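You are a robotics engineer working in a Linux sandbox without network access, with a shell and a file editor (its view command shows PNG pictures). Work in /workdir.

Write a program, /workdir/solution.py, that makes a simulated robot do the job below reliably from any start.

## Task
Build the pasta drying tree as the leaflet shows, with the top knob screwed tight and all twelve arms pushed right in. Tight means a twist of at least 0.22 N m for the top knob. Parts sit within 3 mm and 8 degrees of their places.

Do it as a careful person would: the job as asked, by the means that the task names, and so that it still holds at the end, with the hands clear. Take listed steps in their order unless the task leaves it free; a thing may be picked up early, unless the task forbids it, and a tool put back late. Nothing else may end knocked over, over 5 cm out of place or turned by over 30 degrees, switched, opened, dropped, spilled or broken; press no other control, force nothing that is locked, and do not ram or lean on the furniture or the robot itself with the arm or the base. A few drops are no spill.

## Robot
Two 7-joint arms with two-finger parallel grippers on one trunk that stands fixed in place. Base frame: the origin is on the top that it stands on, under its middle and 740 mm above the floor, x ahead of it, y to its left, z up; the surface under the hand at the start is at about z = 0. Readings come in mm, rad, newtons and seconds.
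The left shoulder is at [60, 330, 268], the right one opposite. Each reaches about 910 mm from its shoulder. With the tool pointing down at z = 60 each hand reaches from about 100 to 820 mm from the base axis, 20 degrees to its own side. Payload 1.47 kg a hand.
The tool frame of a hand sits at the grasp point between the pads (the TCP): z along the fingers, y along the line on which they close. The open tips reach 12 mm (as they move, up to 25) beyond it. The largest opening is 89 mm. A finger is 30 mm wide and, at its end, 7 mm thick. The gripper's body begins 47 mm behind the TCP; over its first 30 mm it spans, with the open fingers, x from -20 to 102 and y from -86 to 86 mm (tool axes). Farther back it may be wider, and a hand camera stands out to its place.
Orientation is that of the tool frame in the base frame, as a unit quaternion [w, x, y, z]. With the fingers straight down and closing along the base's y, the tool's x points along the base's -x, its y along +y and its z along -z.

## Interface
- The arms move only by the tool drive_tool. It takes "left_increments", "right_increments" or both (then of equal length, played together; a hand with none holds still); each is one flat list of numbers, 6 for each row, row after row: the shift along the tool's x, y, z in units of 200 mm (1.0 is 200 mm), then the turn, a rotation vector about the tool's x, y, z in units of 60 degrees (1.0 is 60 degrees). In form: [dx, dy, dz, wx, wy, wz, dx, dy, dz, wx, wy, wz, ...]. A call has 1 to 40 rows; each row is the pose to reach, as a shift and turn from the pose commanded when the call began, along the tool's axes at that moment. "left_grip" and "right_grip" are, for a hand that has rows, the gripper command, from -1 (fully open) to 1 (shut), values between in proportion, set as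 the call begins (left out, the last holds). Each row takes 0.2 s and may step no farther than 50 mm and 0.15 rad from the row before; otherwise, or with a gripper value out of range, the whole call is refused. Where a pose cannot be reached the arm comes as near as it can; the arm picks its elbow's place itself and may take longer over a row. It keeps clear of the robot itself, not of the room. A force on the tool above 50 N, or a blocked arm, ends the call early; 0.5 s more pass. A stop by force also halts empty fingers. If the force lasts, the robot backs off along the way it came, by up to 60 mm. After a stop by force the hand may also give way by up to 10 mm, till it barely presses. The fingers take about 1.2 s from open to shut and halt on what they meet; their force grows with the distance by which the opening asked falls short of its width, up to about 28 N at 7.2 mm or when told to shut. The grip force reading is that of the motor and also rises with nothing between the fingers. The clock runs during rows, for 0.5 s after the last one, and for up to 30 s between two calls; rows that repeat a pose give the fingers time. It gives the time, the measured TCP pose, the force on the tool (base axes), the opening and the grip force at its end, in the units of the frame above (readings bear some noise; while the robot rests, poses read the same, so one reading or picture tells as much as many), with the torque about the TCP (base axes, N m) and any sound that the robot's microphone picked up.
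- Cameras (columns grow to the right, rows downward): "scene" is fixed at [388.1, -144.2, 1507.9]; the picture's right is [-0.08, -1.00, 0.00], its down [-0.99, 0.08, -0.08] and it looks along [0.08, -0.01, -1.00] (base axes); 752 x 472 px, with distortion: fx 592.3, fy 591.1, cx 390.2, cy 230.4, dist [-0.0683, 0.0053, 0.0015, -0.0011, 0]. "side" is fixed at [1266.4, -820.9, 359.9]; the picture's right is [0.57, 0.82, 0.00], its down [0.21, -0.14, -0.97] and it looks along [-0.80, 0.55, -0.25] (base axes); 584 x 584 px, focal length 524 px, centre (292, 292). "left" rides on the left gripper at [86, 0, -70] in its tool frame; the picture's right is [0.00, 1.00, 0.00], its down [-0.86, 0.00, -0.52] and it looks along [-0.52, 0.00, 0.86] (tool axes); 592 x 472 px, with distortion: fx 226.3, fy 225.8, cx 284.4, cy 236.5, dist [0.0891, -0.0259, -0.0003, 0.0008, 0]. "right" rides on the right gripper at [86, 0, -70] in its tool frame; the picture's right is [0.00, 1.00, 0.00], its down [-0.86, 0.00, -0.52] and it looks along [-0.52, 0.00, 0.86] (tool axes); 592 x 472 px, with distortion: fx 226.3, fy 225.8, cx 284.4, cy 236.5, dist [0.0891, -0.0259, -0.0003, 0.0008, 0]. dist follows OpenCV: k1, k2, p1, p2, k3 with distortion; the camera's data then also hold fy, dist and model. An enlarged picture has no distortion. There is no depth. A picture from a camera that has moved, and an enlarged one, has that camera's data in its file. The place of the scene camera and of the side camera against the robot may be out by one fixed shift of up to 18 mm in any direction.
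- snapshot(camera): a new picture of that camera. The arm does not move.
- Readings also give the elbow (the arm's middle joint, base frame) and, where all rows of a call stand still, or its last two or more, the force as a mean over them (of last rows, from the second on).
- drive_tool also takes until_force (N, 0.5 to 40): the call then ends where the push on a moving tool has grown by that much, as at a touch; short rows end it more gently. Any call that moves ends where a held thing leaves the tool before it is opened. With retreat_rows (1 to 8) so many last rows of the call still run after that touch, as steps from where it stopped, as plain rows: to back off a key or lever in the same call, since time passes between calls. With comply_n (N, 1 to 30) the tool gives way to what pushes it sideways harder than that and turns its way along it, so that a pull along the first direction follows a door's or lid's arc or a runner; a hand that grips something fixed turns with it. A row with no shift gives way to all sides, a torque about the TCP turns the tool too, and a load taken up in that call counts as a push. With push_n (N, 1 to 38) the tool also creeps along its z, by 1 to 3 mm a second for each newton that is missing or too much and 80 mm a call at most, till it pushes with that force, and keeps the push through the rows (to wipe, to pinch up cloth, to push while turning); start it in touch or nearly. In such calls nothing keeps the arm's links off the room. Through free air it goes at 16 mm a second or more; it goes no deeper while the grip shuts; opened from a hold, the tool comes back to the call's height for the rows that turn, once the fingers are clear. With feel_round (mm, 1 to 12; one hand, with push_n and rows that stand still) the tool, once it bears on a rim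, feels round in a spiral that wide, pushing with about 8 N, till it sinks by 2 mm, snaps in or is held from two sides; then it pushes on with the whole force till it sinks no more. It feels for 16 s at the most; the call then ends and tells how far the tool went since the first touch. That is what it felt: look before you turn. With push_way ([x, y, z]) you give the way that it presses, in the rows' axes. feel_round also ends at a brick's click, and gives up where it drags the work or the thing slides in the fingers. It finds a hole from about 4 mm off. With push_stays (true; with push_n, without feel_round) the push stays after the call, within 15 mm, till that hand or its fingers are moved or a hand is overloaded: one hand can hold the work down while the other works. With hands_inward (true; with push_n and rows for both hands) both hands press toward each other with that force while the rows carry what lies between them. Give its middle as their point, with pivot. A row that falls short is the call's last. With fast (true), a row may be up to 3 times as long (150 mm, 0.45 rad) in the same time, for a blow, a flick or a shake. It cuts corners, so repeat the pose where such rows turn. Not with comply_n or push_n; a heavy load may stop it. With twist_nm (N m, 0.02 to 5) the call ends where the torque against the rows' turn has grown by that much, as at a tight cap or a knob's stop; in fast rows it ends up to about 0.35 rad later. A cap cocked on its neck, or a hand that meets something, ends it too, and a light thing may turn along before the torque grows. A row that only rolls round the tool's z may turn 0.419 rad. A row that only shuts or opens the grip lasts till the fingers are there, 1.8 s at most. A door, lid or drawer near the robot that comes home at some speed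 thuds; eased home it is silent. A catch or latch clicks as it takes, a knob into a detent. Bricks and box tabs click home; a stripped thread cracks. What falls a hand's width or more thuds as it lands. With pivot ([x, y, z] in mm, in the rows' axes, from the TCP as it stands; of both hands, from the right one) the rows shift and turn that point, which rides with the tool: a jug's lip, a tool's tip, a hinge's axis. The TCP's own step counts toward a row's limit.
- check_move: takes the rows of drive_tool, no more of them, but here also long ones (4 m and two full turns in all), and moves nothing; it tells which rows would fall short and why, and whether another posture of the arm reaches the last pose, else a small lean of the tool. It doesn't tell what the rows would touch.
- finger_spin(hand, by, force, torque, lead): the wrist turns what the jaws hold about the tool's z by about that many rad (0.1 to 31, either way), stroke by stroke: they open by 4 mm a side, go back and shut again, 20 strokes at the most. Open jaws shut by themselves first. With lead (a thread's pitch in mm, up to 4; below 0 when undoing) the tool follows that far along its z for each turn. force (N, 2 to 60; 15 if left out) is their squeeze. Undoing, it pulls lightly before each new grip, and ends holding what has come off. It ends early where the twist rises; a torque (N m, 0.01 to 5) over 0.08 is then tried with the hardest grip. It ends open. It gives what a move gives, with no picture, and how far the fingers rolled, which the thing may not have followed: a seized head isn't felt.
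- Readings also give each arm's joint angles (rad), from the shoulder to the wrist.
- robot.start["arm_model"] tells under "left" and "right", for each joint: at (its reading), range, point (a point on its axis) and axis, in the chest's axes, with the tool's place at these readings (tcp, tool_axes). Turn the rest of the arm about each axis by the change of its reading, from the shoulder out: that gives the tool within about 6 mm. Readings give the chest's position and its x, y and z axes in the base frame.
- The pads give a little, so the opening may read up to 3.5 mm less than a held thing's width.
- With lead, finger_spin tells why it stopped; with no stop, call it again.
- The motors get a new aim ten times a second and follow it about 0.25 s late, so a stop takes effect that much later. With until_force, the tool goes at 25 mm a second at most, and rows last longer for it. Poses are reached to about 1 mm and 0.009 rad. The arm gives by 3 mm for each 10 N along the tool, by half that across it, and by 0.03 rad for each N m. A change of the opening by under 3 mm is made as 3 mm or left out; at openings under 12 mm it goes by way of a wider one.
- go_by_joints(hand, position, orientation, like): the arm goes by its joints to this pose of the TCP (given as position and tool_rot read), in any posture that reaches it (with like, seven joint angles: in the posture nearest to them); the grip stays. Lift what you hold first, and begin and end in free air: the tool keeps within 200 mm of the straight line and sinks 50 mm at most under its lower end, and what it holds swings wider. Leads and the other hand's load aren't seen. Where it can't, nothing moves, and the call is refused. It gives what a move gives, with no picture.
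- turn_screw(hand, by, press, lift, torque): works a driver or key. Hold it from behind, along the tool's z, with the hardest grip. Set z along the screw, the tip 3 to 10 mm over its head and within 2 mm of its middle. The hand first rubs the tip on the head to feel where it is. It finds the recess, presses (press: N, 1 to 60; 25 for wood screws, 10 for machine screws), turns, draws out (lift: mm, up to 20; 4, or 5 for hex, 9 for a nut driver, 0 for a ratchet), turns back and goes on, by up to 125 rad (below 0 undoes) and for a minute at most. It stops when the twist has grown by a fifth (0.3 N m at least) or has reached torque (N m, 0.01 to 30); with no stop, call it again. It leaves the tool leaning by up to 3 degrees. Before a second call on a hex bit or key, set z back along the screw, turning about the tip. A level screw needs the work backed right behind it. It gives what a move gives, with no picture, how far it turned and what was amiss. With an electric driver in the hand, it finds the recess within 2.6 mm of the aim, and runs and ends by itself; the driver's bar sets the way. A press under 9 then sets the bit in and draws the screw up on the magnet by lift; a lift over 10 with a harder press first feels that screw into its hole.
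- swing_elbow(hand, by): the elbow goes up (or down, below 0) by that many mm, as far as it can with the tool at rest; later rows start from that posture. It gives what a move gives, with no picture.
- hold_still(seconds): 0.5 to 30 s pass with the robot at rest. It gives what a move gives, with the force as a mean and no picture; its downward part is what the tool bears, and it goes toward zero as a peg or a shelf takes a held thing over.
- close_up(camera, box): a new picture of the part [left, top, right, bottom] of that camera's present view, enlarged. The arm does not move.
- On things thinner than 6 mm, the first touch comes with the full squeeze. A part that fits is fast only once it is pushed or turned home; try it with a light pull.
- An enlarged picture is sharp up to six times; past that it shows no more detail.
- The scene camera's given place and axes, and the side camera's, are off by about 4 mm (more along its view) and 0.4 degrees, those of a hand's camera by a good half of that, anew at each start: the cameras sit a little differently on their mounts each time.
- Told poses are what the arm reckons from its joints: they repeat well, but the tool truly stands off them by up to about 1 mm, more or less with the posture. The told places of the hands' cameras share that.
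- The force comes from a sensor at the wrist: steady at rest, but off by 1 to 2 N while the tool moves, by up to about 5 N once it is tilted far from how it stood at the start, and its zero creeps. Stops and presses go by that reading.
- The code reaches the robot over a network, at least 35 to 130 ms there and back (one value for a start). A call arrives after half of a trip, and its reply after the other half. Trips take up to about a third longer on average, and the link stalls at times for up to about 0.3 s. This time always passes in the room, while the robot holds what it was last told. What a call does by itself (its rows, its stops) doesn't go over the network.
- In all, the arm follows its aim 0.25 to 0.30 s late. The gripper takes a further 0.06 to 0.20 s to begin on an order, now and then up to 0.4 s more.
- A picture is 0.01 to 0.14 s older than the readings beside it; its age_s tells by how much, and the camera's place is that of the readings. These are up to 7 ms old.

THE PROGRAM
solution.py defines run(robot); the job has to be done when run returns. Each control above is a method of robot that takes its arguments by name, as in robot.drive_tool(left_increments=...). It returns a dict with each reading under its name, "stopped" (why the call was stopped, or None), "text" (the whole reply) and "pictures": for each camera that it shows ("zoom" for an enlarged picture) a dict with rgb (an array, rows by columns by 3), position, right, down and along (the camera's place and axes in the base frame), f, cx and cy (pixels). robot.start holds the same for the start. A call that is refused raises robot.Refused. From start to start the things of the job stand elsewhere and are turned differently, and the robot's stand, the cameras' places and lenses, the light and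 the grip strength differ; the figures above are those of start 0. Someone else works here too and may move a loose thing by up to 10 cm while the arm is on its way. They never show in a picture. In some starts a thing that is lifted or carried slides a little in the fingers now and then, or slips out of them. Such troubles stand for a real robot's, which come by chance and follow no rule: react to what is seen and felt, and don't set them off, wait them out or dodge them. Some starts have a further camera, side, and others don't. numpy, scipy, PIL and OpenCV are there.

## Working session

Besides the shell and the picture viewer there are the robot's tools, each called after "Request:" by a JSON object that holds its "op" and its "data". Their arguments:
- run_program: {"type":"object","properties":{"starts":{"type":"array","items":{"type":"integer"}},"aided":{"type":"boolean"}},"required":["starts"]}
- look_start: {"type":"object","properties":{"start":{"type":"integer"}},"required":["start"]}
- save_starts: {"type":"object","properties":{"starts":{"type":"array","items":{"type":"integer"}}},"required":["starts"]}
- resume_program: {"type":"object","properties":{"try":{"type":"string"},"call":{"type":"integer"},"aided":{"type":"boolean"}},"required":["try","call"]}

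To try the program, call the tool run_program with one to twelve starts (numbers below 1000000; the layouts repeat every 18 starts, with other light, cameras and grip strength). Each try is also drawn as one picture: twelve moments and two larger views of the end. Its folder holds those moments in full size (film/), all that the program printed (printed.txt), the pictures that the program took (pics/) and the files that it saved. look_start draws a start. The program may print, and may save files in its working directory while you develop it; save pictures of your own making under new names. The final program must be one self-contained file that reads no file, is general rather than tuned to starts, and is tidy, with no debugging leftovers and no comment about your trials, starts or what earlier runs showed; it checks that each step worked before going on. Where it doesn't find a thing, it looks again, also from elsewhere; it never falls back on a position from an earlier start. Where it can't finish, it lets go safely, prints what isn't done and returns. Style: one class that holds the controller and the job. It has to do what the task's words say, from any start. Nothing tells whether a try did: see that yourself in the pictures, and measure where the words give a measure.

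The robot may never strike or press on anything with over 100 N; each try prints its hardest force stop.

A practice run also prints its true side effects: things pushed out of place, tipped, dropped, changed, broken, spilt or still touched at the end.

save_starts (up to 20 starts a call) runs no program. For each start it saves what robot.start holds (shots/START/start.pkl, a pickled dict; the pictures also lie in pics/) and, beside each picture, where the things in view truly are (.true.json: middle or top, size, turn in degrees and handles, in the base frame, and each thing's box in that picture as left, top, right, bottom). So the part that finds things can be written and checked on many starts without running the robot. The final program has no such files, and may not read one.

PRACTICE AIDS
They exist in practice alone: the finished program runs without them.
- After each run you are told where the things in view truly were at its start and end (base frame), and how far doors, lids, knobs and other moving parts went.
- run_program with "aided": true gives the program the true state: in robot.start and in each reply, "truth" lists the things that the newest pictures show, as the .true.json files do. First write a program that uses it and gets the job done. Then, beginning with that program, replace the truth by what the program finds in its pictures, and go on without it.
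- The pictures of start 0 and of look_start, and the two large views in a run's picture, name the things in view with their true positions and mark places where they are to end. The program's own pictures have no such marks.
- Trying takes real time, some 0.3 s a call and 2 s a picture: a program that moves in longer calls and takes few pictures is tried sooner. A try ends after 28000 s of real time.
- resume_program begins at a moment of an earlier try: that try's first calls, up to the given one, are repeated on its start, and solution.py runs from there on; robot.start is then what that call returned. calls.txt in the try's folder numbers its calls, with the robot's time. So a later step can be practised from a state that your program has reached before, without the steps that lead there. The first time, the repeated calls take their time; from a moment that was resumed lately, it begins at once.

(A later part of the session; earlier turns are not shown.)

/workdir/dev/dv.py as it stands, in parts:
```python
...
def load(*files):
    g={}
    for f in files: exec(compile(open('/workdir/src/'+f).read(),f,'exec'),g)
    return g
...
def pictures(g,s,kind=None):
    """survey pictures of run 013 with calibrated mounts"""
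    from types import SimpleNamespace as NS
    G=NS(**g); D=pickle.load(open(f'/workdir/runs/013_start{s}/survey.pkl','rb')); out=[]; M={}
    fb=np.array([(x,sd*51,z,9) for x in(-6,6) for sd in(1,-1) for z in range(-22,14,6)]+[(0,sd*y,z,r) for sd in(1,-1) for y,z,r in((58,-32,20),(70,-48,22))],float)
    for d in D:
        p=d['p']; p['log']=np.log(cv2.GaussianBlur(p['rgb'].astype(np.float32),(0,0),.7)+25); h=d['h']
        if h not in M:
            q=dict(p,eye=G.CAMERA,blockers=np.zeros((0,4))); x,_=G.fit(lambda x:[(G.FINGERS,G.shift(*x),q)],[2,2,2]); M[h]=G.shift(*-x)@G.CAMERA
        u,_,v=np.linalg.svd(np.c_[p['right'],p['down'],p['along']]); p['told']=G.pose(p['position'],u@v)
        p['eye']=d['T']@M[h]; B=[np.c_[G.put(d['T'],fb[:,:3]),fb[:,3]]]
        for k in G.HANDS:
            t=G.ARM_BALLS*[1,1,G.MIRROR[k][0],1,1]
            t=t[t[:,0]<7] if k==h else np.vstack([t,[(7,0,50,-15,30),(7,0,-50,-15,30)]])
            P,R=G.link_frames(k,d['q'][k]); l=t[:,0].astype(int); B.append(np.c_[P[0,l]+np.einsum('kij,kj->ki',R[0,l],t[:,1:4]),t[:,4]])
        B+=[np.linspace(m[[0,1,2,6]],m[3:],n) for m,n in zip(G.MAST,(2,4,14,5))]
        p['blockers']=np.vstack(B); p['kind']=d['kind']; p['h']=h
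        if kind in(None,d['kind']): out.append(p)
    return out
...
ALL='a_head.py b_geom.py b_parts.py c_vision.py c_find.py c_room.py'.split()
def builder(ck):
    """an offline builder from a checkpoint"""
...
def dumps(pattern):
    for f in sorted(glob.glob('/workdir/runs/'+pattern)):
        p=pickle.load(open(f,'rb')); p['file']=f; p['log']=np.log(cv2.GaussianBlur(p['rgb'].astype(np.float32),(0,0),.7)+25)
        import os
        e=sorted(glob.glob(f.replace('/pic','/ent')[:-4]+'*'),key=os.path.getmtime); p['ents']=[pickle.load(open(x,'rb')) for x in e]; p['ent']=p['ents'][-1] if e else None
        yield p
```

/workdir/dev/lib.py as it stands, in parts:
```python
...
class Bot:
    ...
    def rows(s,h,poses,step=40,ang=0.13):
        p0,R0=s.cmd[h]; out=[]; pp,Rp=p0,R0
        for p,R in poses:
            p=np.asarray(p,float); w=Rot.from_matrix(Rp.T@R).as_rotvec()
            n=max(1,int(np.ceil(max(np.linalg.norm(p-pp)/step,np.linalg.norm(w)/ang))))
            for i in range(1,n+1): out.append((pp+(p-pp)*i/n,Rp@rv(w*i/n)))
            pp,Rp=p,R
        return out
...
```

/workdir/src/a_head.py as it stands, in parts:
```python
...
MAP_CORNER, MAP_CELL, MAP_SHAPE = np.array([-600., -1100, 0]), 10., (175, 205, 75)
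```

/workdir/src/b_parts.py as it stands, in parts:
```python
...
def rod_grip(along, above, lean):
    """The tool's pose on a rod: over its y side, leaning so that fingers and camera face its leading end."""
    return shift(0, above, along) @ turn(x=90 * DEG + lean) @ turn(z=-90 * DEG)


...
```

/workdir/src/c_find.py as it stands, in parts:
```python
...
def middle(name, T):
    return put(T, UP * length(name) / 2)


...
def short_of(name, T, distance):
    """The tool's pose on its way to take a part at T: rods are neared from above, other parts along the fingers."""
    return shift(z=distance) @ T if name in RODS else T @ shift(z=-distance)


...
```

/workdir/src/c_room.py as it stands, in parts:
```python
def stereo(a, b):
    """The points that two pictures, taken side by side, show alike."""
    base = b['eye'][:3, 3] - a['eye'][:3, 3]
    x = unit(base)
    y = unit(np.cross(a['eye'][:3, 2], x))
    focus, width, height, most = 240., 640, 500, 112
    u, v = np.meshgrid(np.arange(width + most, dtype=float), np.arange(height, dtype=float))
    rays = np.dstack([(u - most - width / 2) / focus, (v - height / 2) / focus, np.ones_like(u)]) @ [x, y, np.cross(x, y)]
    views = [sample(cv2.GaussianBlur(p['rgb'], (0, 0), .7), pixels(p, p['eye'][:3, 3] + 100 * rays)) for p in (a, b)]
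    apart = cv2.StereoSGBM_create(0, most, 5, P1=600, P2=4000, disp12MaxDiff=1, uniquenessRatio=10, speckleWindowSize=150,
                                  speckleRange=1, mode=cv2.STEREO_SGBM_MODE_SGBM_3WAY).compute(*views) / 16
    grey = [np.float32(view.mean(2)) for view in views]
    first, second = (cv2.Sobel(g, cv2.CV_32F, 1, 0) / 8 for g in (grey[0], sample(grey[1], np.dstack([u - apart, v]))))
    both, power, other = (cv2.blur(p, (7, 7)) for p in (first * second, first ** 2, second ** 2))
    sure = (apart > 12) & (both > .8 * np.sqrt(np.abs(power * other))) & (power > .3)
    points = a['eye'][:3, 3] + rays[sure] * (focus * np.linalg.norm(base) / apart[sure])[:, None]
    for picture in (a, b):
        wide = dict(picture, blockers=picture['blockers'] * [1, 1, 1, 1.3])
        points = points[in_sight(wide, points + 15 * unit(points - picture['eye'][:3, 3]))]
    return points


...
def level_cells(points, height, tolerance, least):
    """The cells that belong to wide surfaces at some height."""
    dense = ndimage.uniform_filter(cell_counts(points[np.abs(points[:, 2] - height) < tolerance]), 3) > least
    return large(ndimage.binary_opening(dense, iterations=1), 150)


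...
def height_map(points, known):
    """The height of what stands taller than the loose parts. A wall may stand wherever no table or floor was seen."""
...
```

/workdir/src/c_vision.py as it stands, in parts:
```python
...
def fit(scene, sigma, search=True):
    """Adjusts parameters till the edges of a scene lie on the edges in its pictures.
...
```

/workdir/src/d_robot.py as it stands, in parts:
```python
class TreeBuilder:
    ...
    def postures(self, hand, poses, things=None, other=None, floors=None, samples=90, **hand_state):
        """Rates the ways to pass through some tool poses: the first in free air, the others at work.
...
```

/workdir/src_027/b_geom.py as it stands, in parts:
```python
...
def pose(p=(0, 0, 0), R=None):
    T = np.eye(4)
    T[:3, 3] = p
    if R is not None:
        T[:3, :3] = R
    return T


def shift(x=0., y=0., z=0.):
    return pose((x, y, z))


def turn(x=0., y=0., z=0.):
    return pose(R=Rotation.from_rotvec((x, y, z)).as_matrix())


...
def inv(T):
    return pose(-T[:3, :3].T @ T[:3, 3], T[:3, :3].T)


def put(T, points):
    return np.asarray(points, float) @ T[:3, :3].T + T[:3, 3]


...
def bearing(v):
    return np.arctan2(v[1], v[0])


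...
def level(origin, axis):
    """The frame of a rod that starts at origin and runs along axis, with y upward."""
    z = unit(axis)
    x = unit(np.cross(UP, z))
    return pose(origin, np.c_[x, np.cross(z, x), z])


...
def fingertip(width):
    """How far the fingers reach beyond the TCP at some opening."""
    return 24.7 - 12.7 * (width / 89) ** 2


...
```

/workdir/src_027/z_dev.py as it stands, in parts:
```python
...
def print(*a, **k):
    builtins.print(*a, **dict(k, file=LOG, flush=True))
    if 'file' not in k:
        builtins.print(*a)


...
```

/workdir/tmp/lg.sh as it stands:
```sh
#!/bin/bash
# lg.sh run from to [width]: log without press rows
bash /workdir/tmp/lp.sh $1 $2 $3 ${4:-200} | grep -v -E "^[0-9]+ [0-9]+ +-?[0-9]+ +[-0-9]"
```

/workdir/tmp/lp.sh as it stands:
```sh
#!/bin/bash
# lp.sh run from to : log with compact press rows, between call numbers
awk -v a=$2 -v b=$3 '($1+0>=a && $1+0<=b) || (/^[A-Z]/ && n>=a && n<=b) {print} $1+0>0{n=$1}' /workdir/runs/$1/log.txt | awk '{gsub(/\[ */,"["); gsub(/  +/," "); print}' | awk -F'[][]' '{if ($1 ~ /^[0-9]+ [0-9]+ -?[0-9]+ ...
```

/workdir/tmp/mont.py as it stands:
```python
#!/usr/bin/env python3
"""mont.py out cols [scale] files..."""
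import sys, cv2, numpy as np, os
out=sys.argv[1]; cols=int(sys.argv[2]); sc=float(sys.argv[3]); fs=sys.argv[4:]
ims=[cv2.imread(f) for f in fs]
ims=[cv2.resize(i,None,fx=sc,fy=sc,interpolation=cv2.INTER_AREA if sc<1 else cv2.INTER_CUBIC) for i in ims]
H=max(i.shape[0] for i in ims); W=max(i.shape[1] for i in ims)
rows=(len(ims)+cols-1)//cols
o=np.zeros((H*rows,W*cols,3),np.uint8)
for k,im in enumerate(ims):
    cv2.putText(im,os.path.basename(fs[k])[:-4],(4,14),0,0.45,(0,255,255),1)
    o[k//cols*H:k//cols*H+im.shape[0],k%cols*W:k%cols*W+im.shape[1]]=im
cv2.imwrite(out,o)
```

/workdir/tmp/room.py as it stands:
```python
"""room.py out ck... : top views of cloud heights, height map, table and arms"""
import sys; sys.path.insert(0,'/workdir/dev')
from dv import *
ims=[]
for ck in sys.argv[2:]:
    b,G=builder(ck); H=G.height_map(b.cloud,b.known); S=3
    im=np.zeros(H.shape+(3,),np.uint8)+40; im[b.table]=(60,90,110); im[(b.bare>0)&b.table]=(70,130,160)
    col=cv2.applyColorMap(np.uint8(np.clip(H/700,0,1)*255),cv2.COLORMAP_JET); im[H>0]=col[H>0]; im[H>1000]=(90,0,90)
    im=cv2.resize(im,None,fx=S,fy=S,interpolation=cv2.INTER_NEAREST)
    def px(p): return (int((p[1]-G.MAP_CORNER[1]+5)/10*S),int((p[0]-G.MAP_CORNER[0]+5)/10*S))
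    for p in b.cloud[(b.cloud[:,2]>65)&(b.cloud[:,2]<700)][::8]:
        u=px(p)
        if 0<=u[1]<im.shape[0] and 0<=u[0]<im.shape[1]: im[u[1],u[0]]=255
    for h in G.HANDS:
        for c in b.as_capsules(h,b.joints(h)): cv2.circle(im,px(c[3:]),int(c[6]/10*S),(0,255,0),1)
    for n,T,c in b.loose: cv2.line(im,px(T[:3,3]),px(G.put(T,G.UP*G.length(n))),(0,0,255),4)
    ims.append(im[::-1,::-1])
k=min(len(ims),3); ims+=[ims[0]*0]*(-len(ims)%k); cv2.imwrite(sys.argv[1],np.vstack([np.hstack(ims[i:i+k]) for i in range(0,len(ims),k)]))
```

```bash
cd /workdir; grep -n -B14 -A6 "met something" runs/028_start76/log.txt | cut -c1-230 | sed 's/  */ /g'; echo; grep -n -B5 -A3 "not where it was" runs/028_start{83,80}/log.txt | cut -d/ -f2- | cut -c1-200 | sed 's/  */ /g'
```

```text
68-150 225 take right spacer [ 0.43 -0.09 -0.4 ] 31.9
69-159 236 hold right spacer 0.99 0.95 [ 0.07 0.05 -0.44 -0.15 -0.05 -0. ] tip [ 0.04 0.13 -0.44] 
70-159 236 locate right [-0.37 -0.02 -0.49] [-0.16 0.53 -0.81] [0.94 0.99]
71-163 244 seat spacer -56.68 0.32 [-0.7 0. 4.6]
72-165 248 == fit the walnut cpu 25 real 300 mem 329
73-165 248 takes walnut False {'left': inf, 'right': 0.06916418594494175} [('left', inf), ('right', 2.6)]
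74-165 248 takes walnut True None [('left', 4.5), ('right', 2.5)]
75-165 248 takes walnut False {'left': inf, 'right': 0.06916418594494175} [('left', inf), ('right', 2.6)]
76-169 253 measure walnut [ 609.07 -210.41 14. ] [27.41 0. ] [0.79] False True
77-172 259 take right walnut [ 0.17 0.72 -0.8 ] 57.2
78-Could not fit the walnut: the walnut is not in the right hand as it should be
79-174 261 == fit the walnut cpu 25 real 315 mem 329
80-174 261 glance [ 530. -160. 0.] right 0.3
81-175 262 ! go_by_joints stopped (right hand): the held thing left the tool
82:Could not fit the walnut: the right arm met something
83-176 263 == fit the walnut cpu 25 real 317 mem 329
84-176 263 glance [ 530. -160. 0.] right 0.58
85-183 270 found [('walnut', 1.0), ('arm', 0.97), ('arm', 1.0), ('arm', 1.0), ('arm', 1.0), ('arm', 0.97), ('arm', 0.95), ('knob', 0.92)]
86-183 270 takes walnut False {'left': inf, 'right': 0.23736128745214102} [('left', inf), ('right', 1.3)]
87-183 270 takes walnut True None [('left', 3.1), ('right', 1.1)]
88-183 270 takes walnut False {'left': inf, 'right': 0.23736128745214102} [('left', inf), ('right', 1.3)]

028_start83/log.txt-57-149 217 == fit the cherry cpu 36 real 269 mem 342
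028_start83/log.txt-58-149 217 takes cherry False {'left': inf, 'right': 2.9248978722486307} [('left', inf), ('right', 7.0)]
028_start83/log.txt-59-149 217 takes cherry True None [('left', 5.5), ('right', 3.6)]
028_start83/log.txt-60-149 217 takes cherry False {'left': inf, 'right': 2.9248978722486307} [('left', inf), ('right', 7.0)]
028_start83/log.txt-61-156 227 measure cherry [ 552.11 -278.56 14. ] [-13.33 0. ] [0.58] False True
028_start83/log.txt:62:Could not fit the cherry: the cherry is not where it was
028_start83/log.txt-63-156 227 == fit the cherry cpu 36 real 279 mem 342
028_start83/log.txt-64-156 227 glance [ 530. -280. 0.] right 0.44
028_start83/log.txt-65-162 232 found [('cherry', 0.87), ('walnut', 0.85), ('arm', 0.92), ('arm', 0.9), ('arm', 0.97), ('arm', 0.95), ('spacer', 0.8)]
028_start83/log.txt-66-162 232 takes cherry False {'left': inf, 'right': 1.382945191381718} [('left', inf), ('right', 3.9)]
028_start83/log.txt-67-162 232 takes cherry True None [('left', 5.8), ('right', 2.5)]
028_start83/log.txt-68-162 232 takes cherry False {'left': inf, 'right': 1.382945191381718} [('left', inf), ('right', 3.9)]
028_start83/log.txt-69-165 238 measure cherry [ 553.12 -275.62 14. ] [-8.8 0. ] [0.59] False True
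028_start83/log.txt:70:Could not fit the cherry: the cherry is not where it was
028_start83/log.txt-71-165 238 == fit the cherry cpu 39 real 295 mem 342
028_start83/log.txt-72-165 238 glance [ 530. -280. 0.] right 0.81
028_start83/log.txt-73-171 243 found [('cherry', 0.82), ('walnut', 0.79), ('arm', 0.96), ('arm', 1.0), ('arm', 0.91), ('arm', 0.98), ('arm', 0.9), ('spacer', 0.81), ('knob', 0.9)]
--
028_start83/log.txt-109-268 394 == fit the walnut cpu 63 real 485 mem 356
028_start83/log.txt-110-268 394 takes walnut False {'left': inf, 'right': 1.2767449818885752} [('left', inf), ('right', 3.3)]
028_start83/log.txt-111-268 394 takes walnut True None [('left', inf), ('right', 2.1)]
028_start83/log.txt-112-268 394 takes walnut False {'left': inf, 'right': 1.2767449818885752} [('left', inf), ('right', 3.3)]
028_start83/log.txt-113-272 400 measure walnut [ 478.3 -492.21 14. ] [-21.1 0. ] [0.51] False True
028_start83/log.txt:114:Could not fit the walnut: the walnut is not where it was
028_start83/log.txt-115-272 400 == fit the walnut cpu 65 real 491 mem 356
028_start83/log.txt-116-272 400 glance [ 460. -480. 0.] right 0.81
028_start83/log.txt-117-279 406 found [('walnut', 0.94), ('arm', 0.85), ('arm', 0.91), ('arm', 0.88), ('arm', 0.96), ('arm', 0.86)]
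028_start83/log.txt-118-279 406 takes walnut False {'left': inf, 'right': 1.321949676396978} [('left', inf), ('right', 3.7)]
028_start83/log.txt-119-279 406 takes walnut True None [('left', inf), ('right', 2.4)]
028_start83/log.txt-120-279 406 takes walnut False {'left': inf, 'right': 1.321949676396978} [('left', inf), ('right', 3.7)]
028_start83/log.txt-121-283 413 measure walnut [ 478.56 -492.35 14. ] [-13.73 0. ] [0.45] False True
028_start83/log.txt:122:Could not fit the walnut: the walnut is not where it was
028_start83/log.txt-123-283 413 == fit the walnut cpu 67 real 503 mem 356
028_start83/log.txt-124-283 413 glance [ 460. -480. 0.] right 0.69
028_start83/log.txt-125-290 419 found [('walnut', 0.88), ('arm', 0.87), ('arm', 0.85), ('arm', 0.79), ('arm', 0.93), ('arm', 0.88)]
--
028_start80/log.txt-88-198 299 == fit the knob cpu 36 real 375 mem 350
028_start80/log.txt-89-198 299 takes knob False {'left': inf, 'right': 1.453526874873572} [('left', inf), ('right', 5.0)]
028_start80/log.txt-90-198 299 takes knob True None [('left', 2.3), ('right', 3.2)]
028_start80/log.txt-91-198 299 takes knob False {'left': inf, 'right': 1.453526874873572} [('left', inf), ('right', 5.0)]
028_start80/log.txt-92-205 309 measure knob [168.8 -88.74 15.15] [0.03 0. ] [-0.21] False False
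028_start80/log.txt:93:Could not fit the knob: the knob is not where it was
028_start80/log.txt-94-205 309 == fit the knob cpu 37 real 388 mem 350
028_start80/log.txt-95-205 309 glance [ 780. -290. 0.] right 2.51
028_start80/log.txt-96-213 319 found [('arm', 0.97), ('arm', 0.97), ('arm', 0.84), ('arm', 0.95), ('arm', 0.93), ('arm', 0.84)]
```

```bash
cd /workdir; python3 tmp/mont.py tmp/m.png 3 0.8 runs/028_start83/fit0156*.jpg runs/028_start83/fit0165*.jpg runs/028_start83/fit0272*.jpg runs/028_start83/fit0283*.jpg runs/028_start80/fit0205*.jpg runs/028_start76/fit0169*.jpg; tmp/lg.sh 028_start80 205 262 200; tmp/lg.sh 028_start83 171 330 160 | grep -v takes
```

```text
205 309 measure knob [168.8 -88.74 15.15] [0.03 0. ] [-0.21] False False
Could not fit the knob: the knob is not where it was
205 309 == fit the knob cpu 37 real 388 mem 350
205 309 glance [780. -290. 0.] right 2.51
213 319 found [('arm', 0.97), ('arm', 0.97), ('arm', 0.84), ('arm', 0.95), ('arm', 0.93), ('arm', 0.84)]
213 319 glance [180. -50. 0.] left 0.62
222 332 found [('arm', 0.92), ('arm', 0.96), ('arm', 0.97), ('arm', 0.9), ('arm', 0.92), ('knob', 1.0)]
222 332 takes knob False {'left': inf, 'right': 3.1343194935391674} [('left', inf), ('right', 21.9)]
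222 332 takes knob True None [('left', 0.6), ('right', 2.8)]
222 332 takes knob True None [('left', 0.6), ('right', 2.8)]
227 339 measure knob [106.52 -136.37 15.15] [-0.03 0. ] [0.96] False True
230 346 take left knob [-0.52 -0. 0.1 ] 35.7
232 348 put_away left right knob [470. 30. 15.15]
235 352 hold left knob 0.86 0.89 [-0.49 0.15 0.14 0.1 0.36 0. ] tip [-0.26 0.08 0.14] SLID
239 360 takes knob False {'left': inf, 'right': 3.1343194935391674} [('left', inf), ('right', 4.3)]
245 368 measure knob [470.45 29.91 15.15] [78.4 0. ] [0.87] False True
248 375 take right knob [-0.24 -0.39 0. ] 35.7
255 386 hold right knob 0.94 0.94 [-0. 0.2 -0.84 0.06 0.31 -0. ] tip [0.19 0.16 -0.84] SLID
255 386 locate right [-0.34 -0.64 -0.03] [0.47 -0.6 -0. ] [0.9 0.94]
259 392 seat knob -1.03 0.47 [-0.3 -0.3 3.9]
262 402 thread [0.2 -0.2 -1.6] [390.6 -229.2 330.5] [-0.99 -0.86 0.83 2.14 0.6 1.64 2.28]
171 243 found [('cherry', 0.82), ('walnut', 0.79), ('arm', 0.96), ('arm', 1.0), ('arm', 0.91), ('arm', 0.98), ('arm', 0.9), ('spacer', 0.81), ('knob', 0.9)]
171 243 glance [520. -290. 0.] right 0.51
176 250 found [('cherry', 0.85), ('walnut', 0.81), ('arm', 0.91), ('arm', 0.95), ('arm', 0.93), ('arm', 0.95), ('arm', 0.89), ('spacer', 0.85), ('knob', 0.84)]
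176 250 glance [-130. 310. 0.] left 0.26
181 257 found [('arm', 0.9), ('arm', 0.95), ('arm', 0.94)]
181 257 glance [400. -340. 0.] right 1.3
187 263 found [('cherry', 0.74), ('walnut', 0.98), ('arm', 0.88), ('arm', 0.9), ('arm', 0.97), ('arm', 0.94), ('spacer', 0.84), ('knob', 0.82)]
187 263 glance [-120. -180. 0.] left 1.64
197 279 found []
197 279 glance [330. 240. 0.] left 0.6
203 287 found [('arm', 0.96), ('arm', 0.87), ('arm', 0.97), ('arm', 0.93), ('arm', 0.95), ('arm', 0.9), ('arm', 0.88)]
203 287 glance [-10. 510. 0.] left 0.7
209 296 found []
209 296 glance [-40. -20. 0.] right 4.6
215 304 found [('arm', 0.89), ('arm', 0.96), ('arm', 0.89), ('arm', 0.98), ('knob', 0.86)]
215 304 glance [600. -780. 0.] right 2.2
221 313 found [('walnut', 0.75), ('arm', 0.84)]
221 313 glance [370. -350. 0.] right 1.63
227 320 found [('cherry', 0.7), ('walnut', 0.89), ('arm', 0.89), ('arm', 0.96), ('arm', 0.92), ('spacer', 0.82), ('knob', 0.91)]
231 328 measure cherry [551.63 -277.52 14. ] [-18.28 0. ] [0.6] False True
234 334 take right cherry [0.17 0.35 -0.6 ] 57.6
241 343 hold right cherry 0.95 0.96 [-0.89 0.05 1.88 -0.38 0.07 0.23] tip [-0.85 0.28 1.88] SLID
241 343 locate right [1.51 1.48 -0.16] [0.03 -0.39 0.52] [0.67 0.96]
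245 353 seat cherry -79.22 -0.22 [-0.2 -0.2 -0.9]
247 356 == fit the spacer cpu 61 real 454 mem 356
253 366 measure spacer [421.42 -160.85 10. ] [0.39 0. ] [0.89] False True
256 373 take right spacer [-0.21 -0.03 0.2 ] 31.9
262 381 hold right spacer 0.99 1.0 [-1.03 0.08 0.15 -0.27 0.48 -0. ] tip [-0.79 0.21 0.15] SLID
262 381 locate right [0.4 -1.24 -0.8 ] [-0.53 -0.05 -0.31] [0.9 1. ]
266 390 seat spacer -57.64 -0.64 [-0.7 0. 2.2]
268 394 == fit the walnut cpu 63 real 485 mem 356
272 400 measure walnut [478.3 -492.21 14. ] [-21.1 0. ] [0.51] False True
Could not fit the walnut: the walnut is not where it was
272 400 == fit the walnut cpu 65 real 491 mem 356
272 400 glance [460. -480. 0.] right 0.81
279 406 found [('walnut', 0.94), ('arm', 0.85), ('arm', 0.91), ('arm', 0.88), ('arm', 0.96), ('arm', 0.86)]
283 413 measure walnut [478.56 -492.35 14. ] [-13.73 0. ] [0.45] False True
Could not fit the walnut: the walnut is not where it was
283 413 == fit the walnut cpu 67 real 503 mem 356
283 413 glance [460. -480. 0.] right 0.69
290 419 found [('walnut', 0.88), ('arm', 0.87), ('arm', 0.85), ('arm', 0.79), ('arm', 0.93), ('arm', 0.88)]
290 419 glance [450. -460. 0.] right 0.52
295 425 found [('walnut', 0.91), ('arm', 0.92), ('arm', 0.85), ('arm', 0.92), ('arm', 0.93)]
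295 425 glance [-140. 300. 0.] left 0.58
301 432 found []
301 432 glance [390. -360. 0.] right 1.62
307 438 found [('walnut', 0.87), ('arm', 0.98), ('arm', 0.89), ('arm', 0.94), ('arm', 0.92), ('knob', 0.86)]
307 438 glance [390. 140. 0.] right 0.51
313 446 found [('arm', 0.98), ('arm', 0.98), ('arm', 0.93), ('arm', 0.98), ('arm', 0.96), ('arm', 0.88), ('arm', 0.86), ('knob', 1.0)]
313 446 glance [-110. -210. 0.] left 2.06
325 464 found [('knob', 0.74)]
325 464 glance [380. -350. 0.] right 1.53
330 469 found [('arm', 0.89), ('arm', 0.86), ('arm', 0.82), ('arm', 0.95), ('knob', 0.91)]
330 469 glance [-50. -20. 0.] right 4.76
```

View /workdir/tmp/m.png

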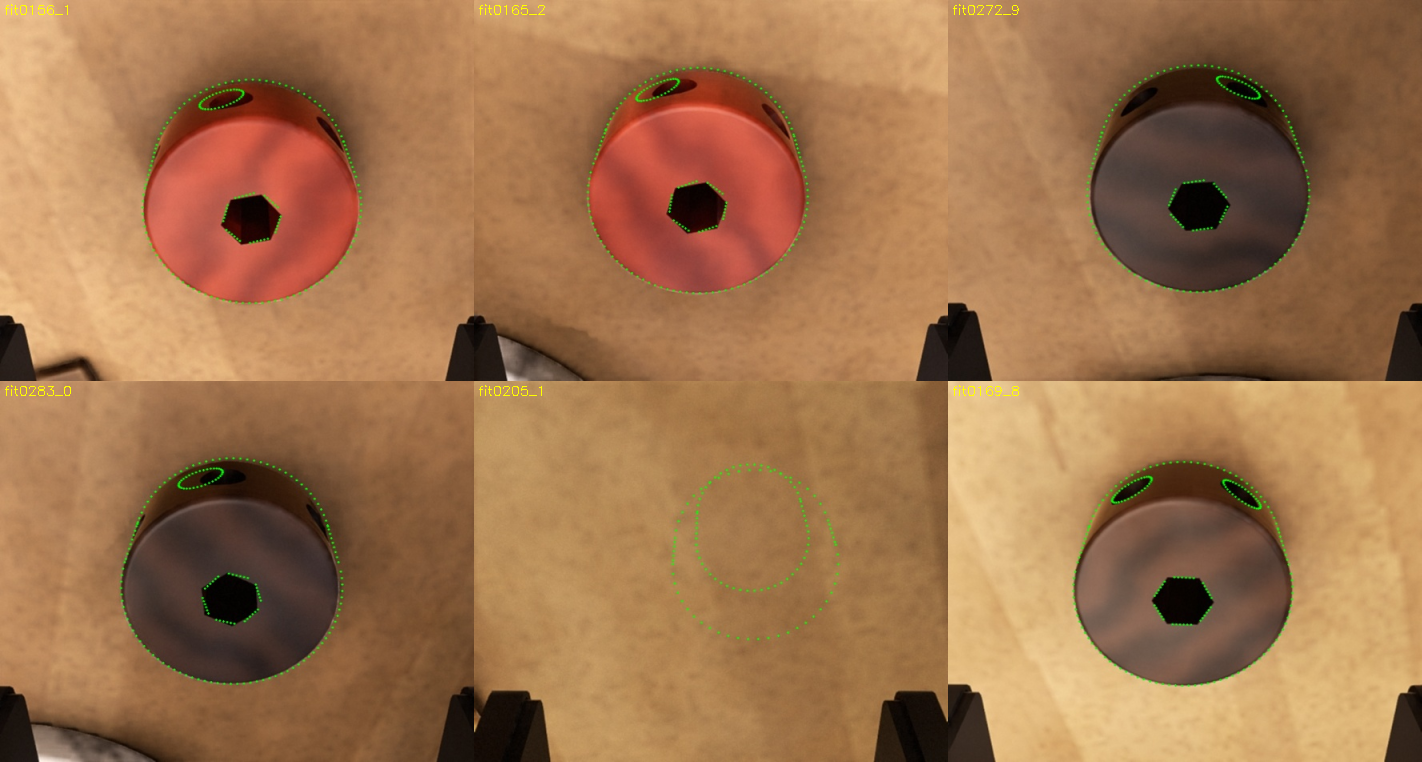

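```bash
cd /workdir; sed -n 60,160p src/c_find.py; grep calibrate runs/028_*/log.txt | cut -d/ -f2-; cat > tmp/t35.py <<'E'
import sys; sys.path.insert(0,'/workdir/dev')
from dv import *
from types import SimpleNamespace as NS
g=load(*ALL); G=NS(**g)
for run in sorted(glob.glob('/workdir/runs/028_*')):
    out=[]
    for p in dumps(run.split('/')[-1]+'/pic0[0-3]*.pkl'):
        if p['by']!='measure' or not p['ent']: continue
        sh,T=p['ent'][0]
        if sh['solids'][0][2]!=29: continue
        x,s=G.fit(lambda x:[(sh,T@G.shift(*x[:3])@G.turn(z=x[3]),p)],[3,3,3,.2])
        out.append(f"{p['hand'][0]} z={x[2]:.1f} {s[0]:.2f}")
    print(run[-2:],out)
E
timeout 500 python3 tmp/t35.py
```

```text
def racked(T):
    """Tells whether an arm lies in a rack."""
    return middle('arm', T)[2] > 19 and abs(T[2, 2]) < 2.5 * DEG


def short_of(name, T, distance):
    """The tool's pose on its way to take a part at T: rods are neared from above, other parts along the fingers."""
    return shift(z=distance) @ T if name in RODS else T @ shift(z=-distance)


def capsule(name, T):
    """A capsule that roughly covers a part."""
    return np.r_[put(T, [4 * UP, (length(name) - 4) * UP]).ravel(), max(solid[2] for solid in SHAPES[name]['solids'])]


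def envelope(tree, hubs):
    """Capsules for the whole trunk and for the circles on which the arms of so many hubs end."""
    rims = [put(tree, rim(158, False, 12)[0] + z * UP) for z in (223, 271)[:hubs]]
    return np.vstack([capsule(name, tree @ SEATS[name]) for name in SEATS]
                     + [np.c_[ring, np.roll(ring, 1, 0), np.full(12, 8)] for ring in rims])


def in_the_way(part, sites):
    """Tells whether a loose part lies too near to each of some sites for the foot."""
    return capsule_gaps(sites, capsule(*part[:2])[None] * (1, 1, 0, 1, 1, 0, 1)) < 105


def cover(name):
    """Balls that cover a part, as rows of centre and radius."""
    if name == 'foot':
        return np.c_[rim(70, False, 18)[0] + 9 * UP, np.full(18, 17)]
    return np.array([(0, 0, z, radius + 2) for low, high, radius, _, _ in SHAPES[name]['solids']
                     for z in np.linspace(low, high, int((high - low) / max(radius, 10)) + 3)[1:-1]])


def lying(name, T, x):
    """Moves a part on the table: across and along, about the vertical and, where x goes on, by height and pitch."""
    x, half = np.r_[x, 0, 0], shift(z=length(name) / 2)
    about = turn(y=x[2]) @ turn(x=x[4]) if name in RODS else turn(z=x[2])
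    return shift(*(x[0] * T[:3, 0] + x[1] * np.cross(T[:3, 0], UP) + x[3] * UP)) @ T @ half @ about @ inv(half)


def looks_like(picture, name, T, ends=False):
    """Tells whether a part's colour differs from its surroundings as it should, with wood all round."""
    weights, contrast, _, radii, _ = LOOKS[name]
    low, high, radius = bulk(name)
    if name in RODS:
        high = length(name) if name == 'wand' else high
        rings = [np.linspace((x, 0, low + 4), (x, 0, high - 4), 36) for x in (0, radii[1], -radii[1])]
    else:
        rings = [rim(r, False, 36)[0] + UP * high for r in radii]
    far = rim(length(name) / 2 + 20 if name in RODS else radius + 22, False, 36)[0]
    points = np.array([put(T, ring) for ring in rings] + [far + middle(name, T)])
    tints, seen = tint(picture, points), in_sight(picture, points)
    shown = seen[:-1].all(0)
    if shown.mean() < .4 or not seen[-1].any() or np.percentile((tints[-1] @ (0, 1, -1))[seen[-1]], 65) < .25:
        return False
    if name in RODS and np.median((tints[0] @ (0, 1, -1))[shown]) < .25:
        return False
    step = ((tints[0] - tints[1:-1]) @ weights).mean(0)[shown] / contrast
    return np.percentile(step, 40) > .55 and (not ends or min(step[:3].mean(), step[-3:].mean()) > .2)


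def find_parts(picture, names, centre, radius):
    """Lists name, pose and certainty of the loose parts that a picture shows, around a point."""
    tints, seen, places = top_view(picture, centre, radius, 20.)
    eye, found = picture['eye'][:3, 3], []
    for name in (name for name in LOOKS if name in names):
        weights, contrast, heights, radii, least = LOOKS[name]
        low, high, size = bulk(name)
        feature = np.float32(tints @ weights) / contrast
        spots = spot_rods(feature, seen, 2 * size, high - low, radii[1]) if name in RODS else spot_discs(feature, seen, radii)
        for cell, angle in spots:
            if found and capsule_gaps(places[cell][None], np.array([capsule(*f[:2]) for f in found])) < 4:
                continue
            guesses = []
            for height in heights:
                at = eye + (places[cell] - eye) * (eye[2] - height) / (eye[2] - 20)
                ways = (1,) if name == 'arm' else (1, -1)
                guesses += [level(at, way * heading(angle)) @ shift(z=-(low + high) / 2) for way in ways
                            ] if name in RODS else [shift(*at[:2])]
            if name == 'foot':
                ring = put(guesses[0], rim(62, False, 72)[0] + 36 * UP)
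                yellow = ndimage.uniform_filter1d(-tint(picture, ring[None])[0, :, 2], 3, mode='wrap')
                guesses = [guesses[0] @ turn(z=(np.argmax(yellow) + .5) * 5 * DEG)]
            fits = []
            for guess in (guess for guess in guesses if looks_like(picture, name, guess)):
                sigma = [2.2, 7, .04] if name in RODS else [5, 5, .05 if name == 'foot' else .3]
                x, share = fit(lambda x: [(SHAPES[name], lying(name, guess, x), picture)], sigma)
                T = lying(name, guess, x)
                fits += [(share[0], T)] * bool(looks_like(picture, name, T, name in RODS))
            share, T = max(fits, key=lambda f: f[0], default=(0, None))
            if share > least:
                around = outline(SHAPES[name], put(inv(T), eye))[0]
                shown = in_sight(picture, put(T, np.vstack([around, UP * [[-8], [length(name) + 8]]]))).mean()
                if shown > (.999 if name in RODS + ('foot',) else .6):
                    found.append((name, T, share - .6 * (1 - shown)))
    return found
028_start72/log.txt:2 2 calibrate left [ 0.75 -0.12 -1.55] [1.]
028_start72/log.txt:3 2 calibrate right [-1.43 -1.19  0.65] [1.]
028_start75/log.txt:2 2 calibrate left [2.17 0.65 2.38] [0.98]
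028_start75/log.txt:3 2 calibrate right [ 1.63 -1.06 -0.59] [0.99]
028_start76/log.txt:2 2 calibrate left [ 0.34 -0.46  0.03] [1.]
028_start76/log.txt:3 2 calibrate right [1.55 0.39 2.84] [1.]
028_start78/log.txt:2 2 calibrate left [ 3.67  1.03 -5.74] [0.98]
028_start78/log.txt:3 2 calibrate right [-0.86  2.35  0.12] [1.]
028_start80/log.txt:2 2 calibrate left [-0.97 -2.99 -0.62] [1.]
028_start80/log.txt:3 2 calibrate right [1.77 0.56 2.4 ] [1.]
028_start82/log.txt:2 2 calibrate left [0.41 1.81 1.65] [1.]
028_start82/log.txt:3 2 calibrate right [-2.62 -1.61  4.45] [1.]
028_start83/log.txt:2 2 calibrate left [-2.36 -0.29  1.21] [1.]
028_start83/log.txt:3 2 calibrate right [ 2.37 -0.02 -0.18] [1.]
028_start85/log.txt:2 2 calibrate left [0.49 0.05 1.14] [1.]
028_start85/log.txt:3 2 calibrate right [ 0.14  1.38 -3.14] [1.]
028_start86/log.txt:2 2 calibrate left [-0.09 -0.55  1.41] [1.]
028_start86/log.txt:3 2 calibrate right [ 3.53  1.55 -4.89] [0.99]
028_start87/log.txt:2 2 calibrate left [-0.25 -1.39 -0.48] [1.]
028_start87/log.txt:3 2 calibrate right [ 2.85 -1.95 -6.15] [1.]
72 ['r z=-0.1 0.93', 'r z=-0.4 0.89']
75 ['r z=-0.0 0.94', 'r z=-0.2 0.96', 'r z=0.1 0.96']
76 ['r z=-1.0 0.90', 'r z=-0.8 0.96', 'r z=-0.5 0.85', 'r z=-0.7 0.86']
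78 ['r z=-0.9 0.96', 'r z=-0.6 0.91']
80 ['r z=-0.3 0.94', 'r z=-0.4 0.89']
82 ['r z=-0.8 0.95', 'r z=-0.8 0.90']
83 ['r z=-2.3 0.94', 'r z=-2.0 0.92', 'r z=-2.0 0.95', 'r z=-2.2 0.94', 'r z=-2.4 0.97', 'r z=0.0 0.96']
85 ['r z=-0.7 0.96', 'r z=-0.0 0.90']
86 ['r z=-0.2 0.88', 'r z=0.0 0.92']
87 ['r z=-0.2 0.96', 'r z=-0.1 0.89']
```

```bash
cd /workdir; cat tmp/ed.py; cat > tmp/t36.py <<'E'
import sys; sys.path.insert(0,'/workdir/dev')
from dv import *
b,G=builder('runs/028_start78/ck0045.pkl'); b.dead_ends=[]
part=[p for p in b.loose if G.middle(*p[:2])[0]>800][0]; T0=part[1]
print(G.middle('arm',T0),np.degrees(G.bearing(T0[:3,2])))
for mid in ((843,-300,6),(863,-300,6)):
  T=G.level(np.array(mid)-75*T0[:3,2],T0[:3,2])
  for fl,flip in enumerate((np.eye(4),G.END_FOR_END)):
    for along in (75,110,130):
        row=[]
        for lean in (0,25,45,55):
            for roll in (0,-10,10):
                above=G.fingertip(12)*np.cos(lean*G.DEG)+12*np.sin(lean*G.DEG)-7
                g=T@flip@G.turn(z=roll*G.DEG)@G.rod_grip(along,above,lean*G.DEG)
                c,w=b.postures('right',[G.short_of('arm',g,70),g],width=24)
                row.append(f'{c[0]:.1f}/{w[0,-1,3]:.2f}' if len(c) else '-')
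            row.append('|')
        print(mid,fl,along,*row)
E
timeout 500 python3 tmp/t36.py
```

```text
def sub(f,a,b):
    f='/workdir/src/'+f.replace('.py','')+'.py'; s=open(f).read(); assert s.count(a)==1,(f,s.count(a),a); open(f,'w').write(s.replace(a,b))
def method(f,name,new):
    """replaces a def (method or function) by new text"""
    import re
    f='/workdir/src/'+f.replace('.py','')+'.py'; s=open(f).read()
    m=re.search(r'^( *)def '+name+r'\(',s,re.M); assert m,name
    e=re.compile(r'\n\n+(?='+(' {0,%d}'%len(m[1]))+r'\S)').search(s,m.end())
    end=e.start()+1 if e else len(s)
    new=new.strip('\n')
    if new: s=s[:m.start()]+new+'\n'+s[end:]
    else: s=s[:m.start()-1]+s[end:]
    open(f,'w').write(s)
[ 837.92 -300.04   22.  ] 121.90749261039629
(843, -300, 6) 0 75 - - - | - - - | - - - | - - - |
(843, -300, 6) 0 110 - - - | - - - | - - - | - - - |
(843, -300, 6) 0 130 - - - | - - - | - - - | - - - |
(843, -300, 6) 1 75 - - - | - - - | - - - | - - - |
(843, -300, 6) 1 110 - - - | - - - | - - - | - - - |
(843, -300, 6) 1 130 - - - | - - - | - - - | - - - |
(863, -300, 6) 0 75 - - - | - - - | - - - | - - - |
(863, -300, 6) 0 110 - - - | - - - | - - - | - - - |
(863, -300, 6) 0 130 - - - | - - - | - - - | - - - |
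(863, -300, 6) 1 75 - - - | - - - | - - - | - - - |
(863, -300, 6) 1 110 - - - | - - - | - - - | - - - |
(863, -300, 6) 1 130 - - - | - - - | - - - | - - - |
```

```bash
cd /workdir; python3 tmp/room.py tmp/m.png runs/028_start78/ck0045.pkl runs/028_start80/ck0064.pkl runs/028_start85/$(ls runs/028_start85 | grep ck | sed -n 3p); sed -i 's/b.dead_ends=\[\]/b.dead_ends=[]; b.room=None/' tmp/t36.py; timeout 500 python3 tmp/t36.py
```

```text
[ 837.92 -300.04   22.  ] 121.90749261039629
(843, -300, 6) 0 75 - - - | - 3.0/0.91 - | 5.7/0.65 2.8/1.00 - | 6.6/0.72 4.6/0.97 - |
(843, -300, 6) 0 110 - - - | - 2.3/1.05 - | 3.9/0.82 2.5/1.09 - | 5.3/0.85 4.2/1.04 - |
(843, -300, 6) 0 130 - - - | - 2.2/1.11 - | 3.4/0.90 2.4/1.12 - | 4.9/0.89 4.1/1.09 - |
(843, -300, 6) 1 75 - - - | - - - | - - - | - - - |
(843, -300, 6) 1 110 - - - | - - - | - - - | - - - |
(843, -300, 6) 1 130 - - - | - - - | - - - | - - - |
(863, -300, 6) 0 75 - - - | - - - | - 4.3/0.80 - | - 6.2/0.77 - |
(863, -300, 6) 0 110 - - - | - 3.6/0.83 - | - 3.2/0.94 - | - 5.1/0.89 - |
(863, -300, 6) 0 130 - - - | - 2.9/0.92 - | - 2.9/0.98 - | - 4.8/0.94 - |
(863, -300, 6) 1 75 - - - | - - - | - - - | - - - |
(863, -300, 6) 1 110 - - - | - - - | - - - | - - - |
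(863, -300, 6) 1 130 - - - | - - - | - - - | - - - |
```

View /workdir/tmp/m.png

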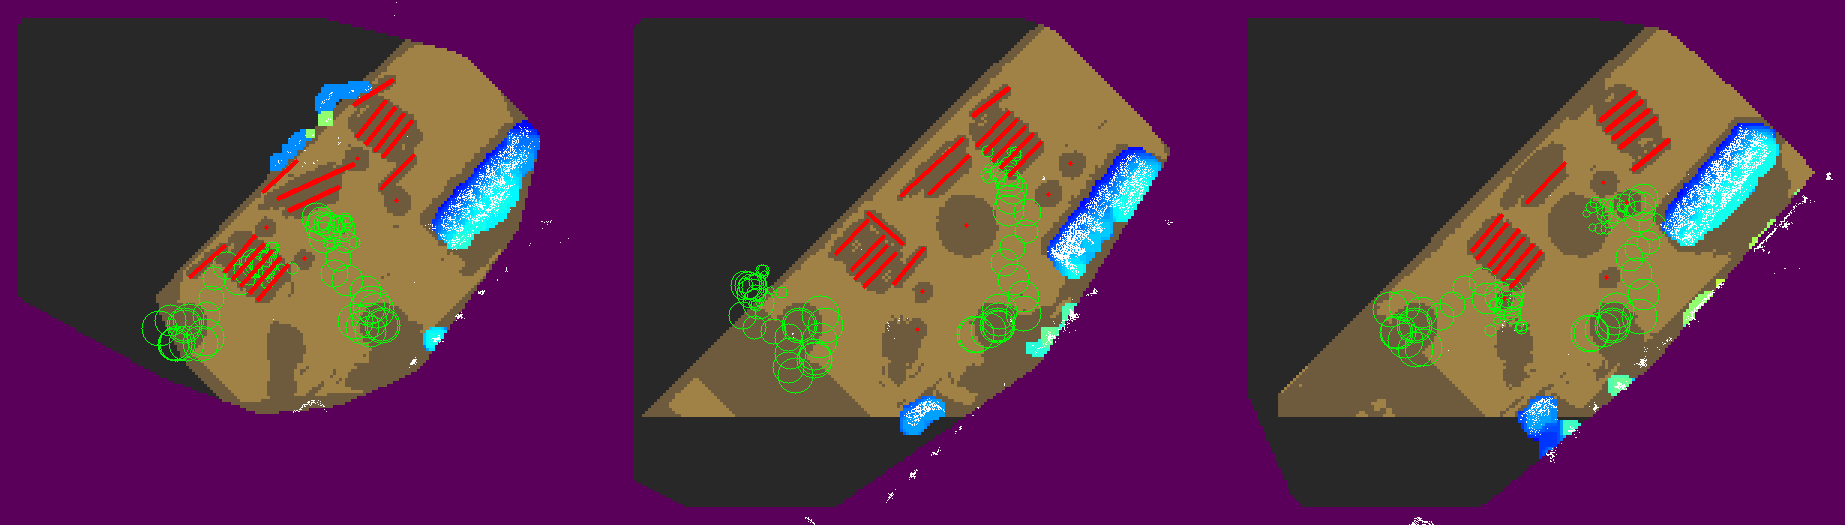

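```bash
cd /workdir; ls runs/028_start78/pics | head -30; cat runs/028_start78/pics/$(ls runs/028_start78/pics | grep json | sed -n 8p); grep -n snapshot runs/028_start78/calls.txt | head -14
```

```text
000_left.json
000_left.png
000_right.json
000_right.png
000_scene.json
000_scene.png
000_side.json
000_side.png
002_left.json
002_left.png
003_right.json
003_right.png
004_left.json
004_left.png
006_left.json
006_left.png
007_right.json
007_right.png
010_right.json
010_right.png
013_left.json
013_left.png
016_left.json
016_left.png
017_zoom.json
017_zoom.png
022_right.json
022_right.png
025_right.json
025_right.png
{"position": [376.4, 112.6, 500.1], "right": [0.0003, 1.0, -0.001], "down": [0.8558, 0.0003, 0.5172], "along": [0.5172, -0.0011, -0.8558], "f": 226.3, "cx": 284.4, "cy": 236.5, "fy": 225.8, "dist": [0.0891, -0.0259, -0.0003, 0.0008, 0], "model": "radial", "age_s": 0.044}2:2 1.7 s snapshot
3:3 1.8 s snapshot
4:4 1.8 s snapshot
6:6 3.5 s snapshot
7:7 4.2 s snapshot
9:9 5.9 s snapshot
12:12 10.2 s snapshot
14:14 11.9 s snapshot
19:19 20.7 s snapshot
21:21 22.3 s snapshot
25:25 30.9 s snapshot
27:27 32.5 s snapshot
63:63 90.0 s snapshot
65:65 91.7 s snapshot
```

```bash
cd /workdir; cat > tmp/t37.py <<'E'
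import sys; sys.path.insert(0,'/workdir/dev')
from dv import *
from types import SimpleNamespace as NS
src=''.join(open('/workdir/src/'+f).read() for f in ALL)
def variant(k):
    g={}; exec(src.replace("& (power > .3)",f"& (power > .3 + {k} * cv2.blur(cv2.Sobel(grey[0], cv2.CV_32F, 0, 1) ** 2 / 64, (7, 7)))"),g); return NS(**g)
V=[variant(k) for k in (0,.1,.25)]; rows=[]
for run in sys.argv[1:]:
    P=[]
    for f in sorted(glob.glob(f'/workdir/runs/{run}/pics/0[0-6]*_[lr]*.json'))[4:]:
        p=json.load(open(f)); p['rgb']=cv2.imread(f[:-4]+'png')[...,::-1].copy()
        u,_,v=np.linalg.svd(np.c_[p['right'],p['down'],p['along']]); p['eye']=V[0].pose(p['position'],u@v)
        T=p['eye']@V[0].inv(V[0].CAMERA); p['blockers']=np.c_[V[0].put(T,[(0,y,z) for y in(-55,55) for z in (0,-25,-45)]),[22]*6]; P.append(p)
    ims=[]
    for G in V:
        C=np.vstack([G.stereo(a,b)[::2] for a,b in zip(P,P[1:]) if 70<np.linalg.norm(np.subtract(a['position'],b['position']))<100 and np.dot(a['along'],b['along'])>.99])
        H=G.height_map(C,np.zeros(G.MAP_SHAPE[:2],bool)); im=np.zeros(H.shape+(3,),np.uint8)+40
        im[G.level_cells(C,0,12,1)]=(60,90,110); im[G.level_cells(C,-740,60,1)]=(70,70,70)
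        col=cv2.applyColorMap(np.uint8(np.clip(H/700,0,1)*255),cv2.COLORMAP_JET); im[H>0]=col[H>0]; im[H>1000]=(90,0,90)
        im=cv2.resize(im,None,fx=2,fy=2,interpolation=cv2.INTER_NEAREST); t=C[(C[:,2]>65)&(C[:,2]<700)][::6]
        ij=np.clip(((t[:,:2]-G.MAP_CORNER[:2]+5)/5).astype(int),0,np.array(im.shape[:2])-1); im[ij[:,0],ij[:,1]]=255; ims.append(im[::-1,::-1])
    rows.append(np.hstack(ims))
cv2.imwrite('tmp/m.png',np.vstack(rows))
E
timeout 500 python3 tmp/t37.py 028_start78 028_start87 028_start82
```

```text
(no output)
```

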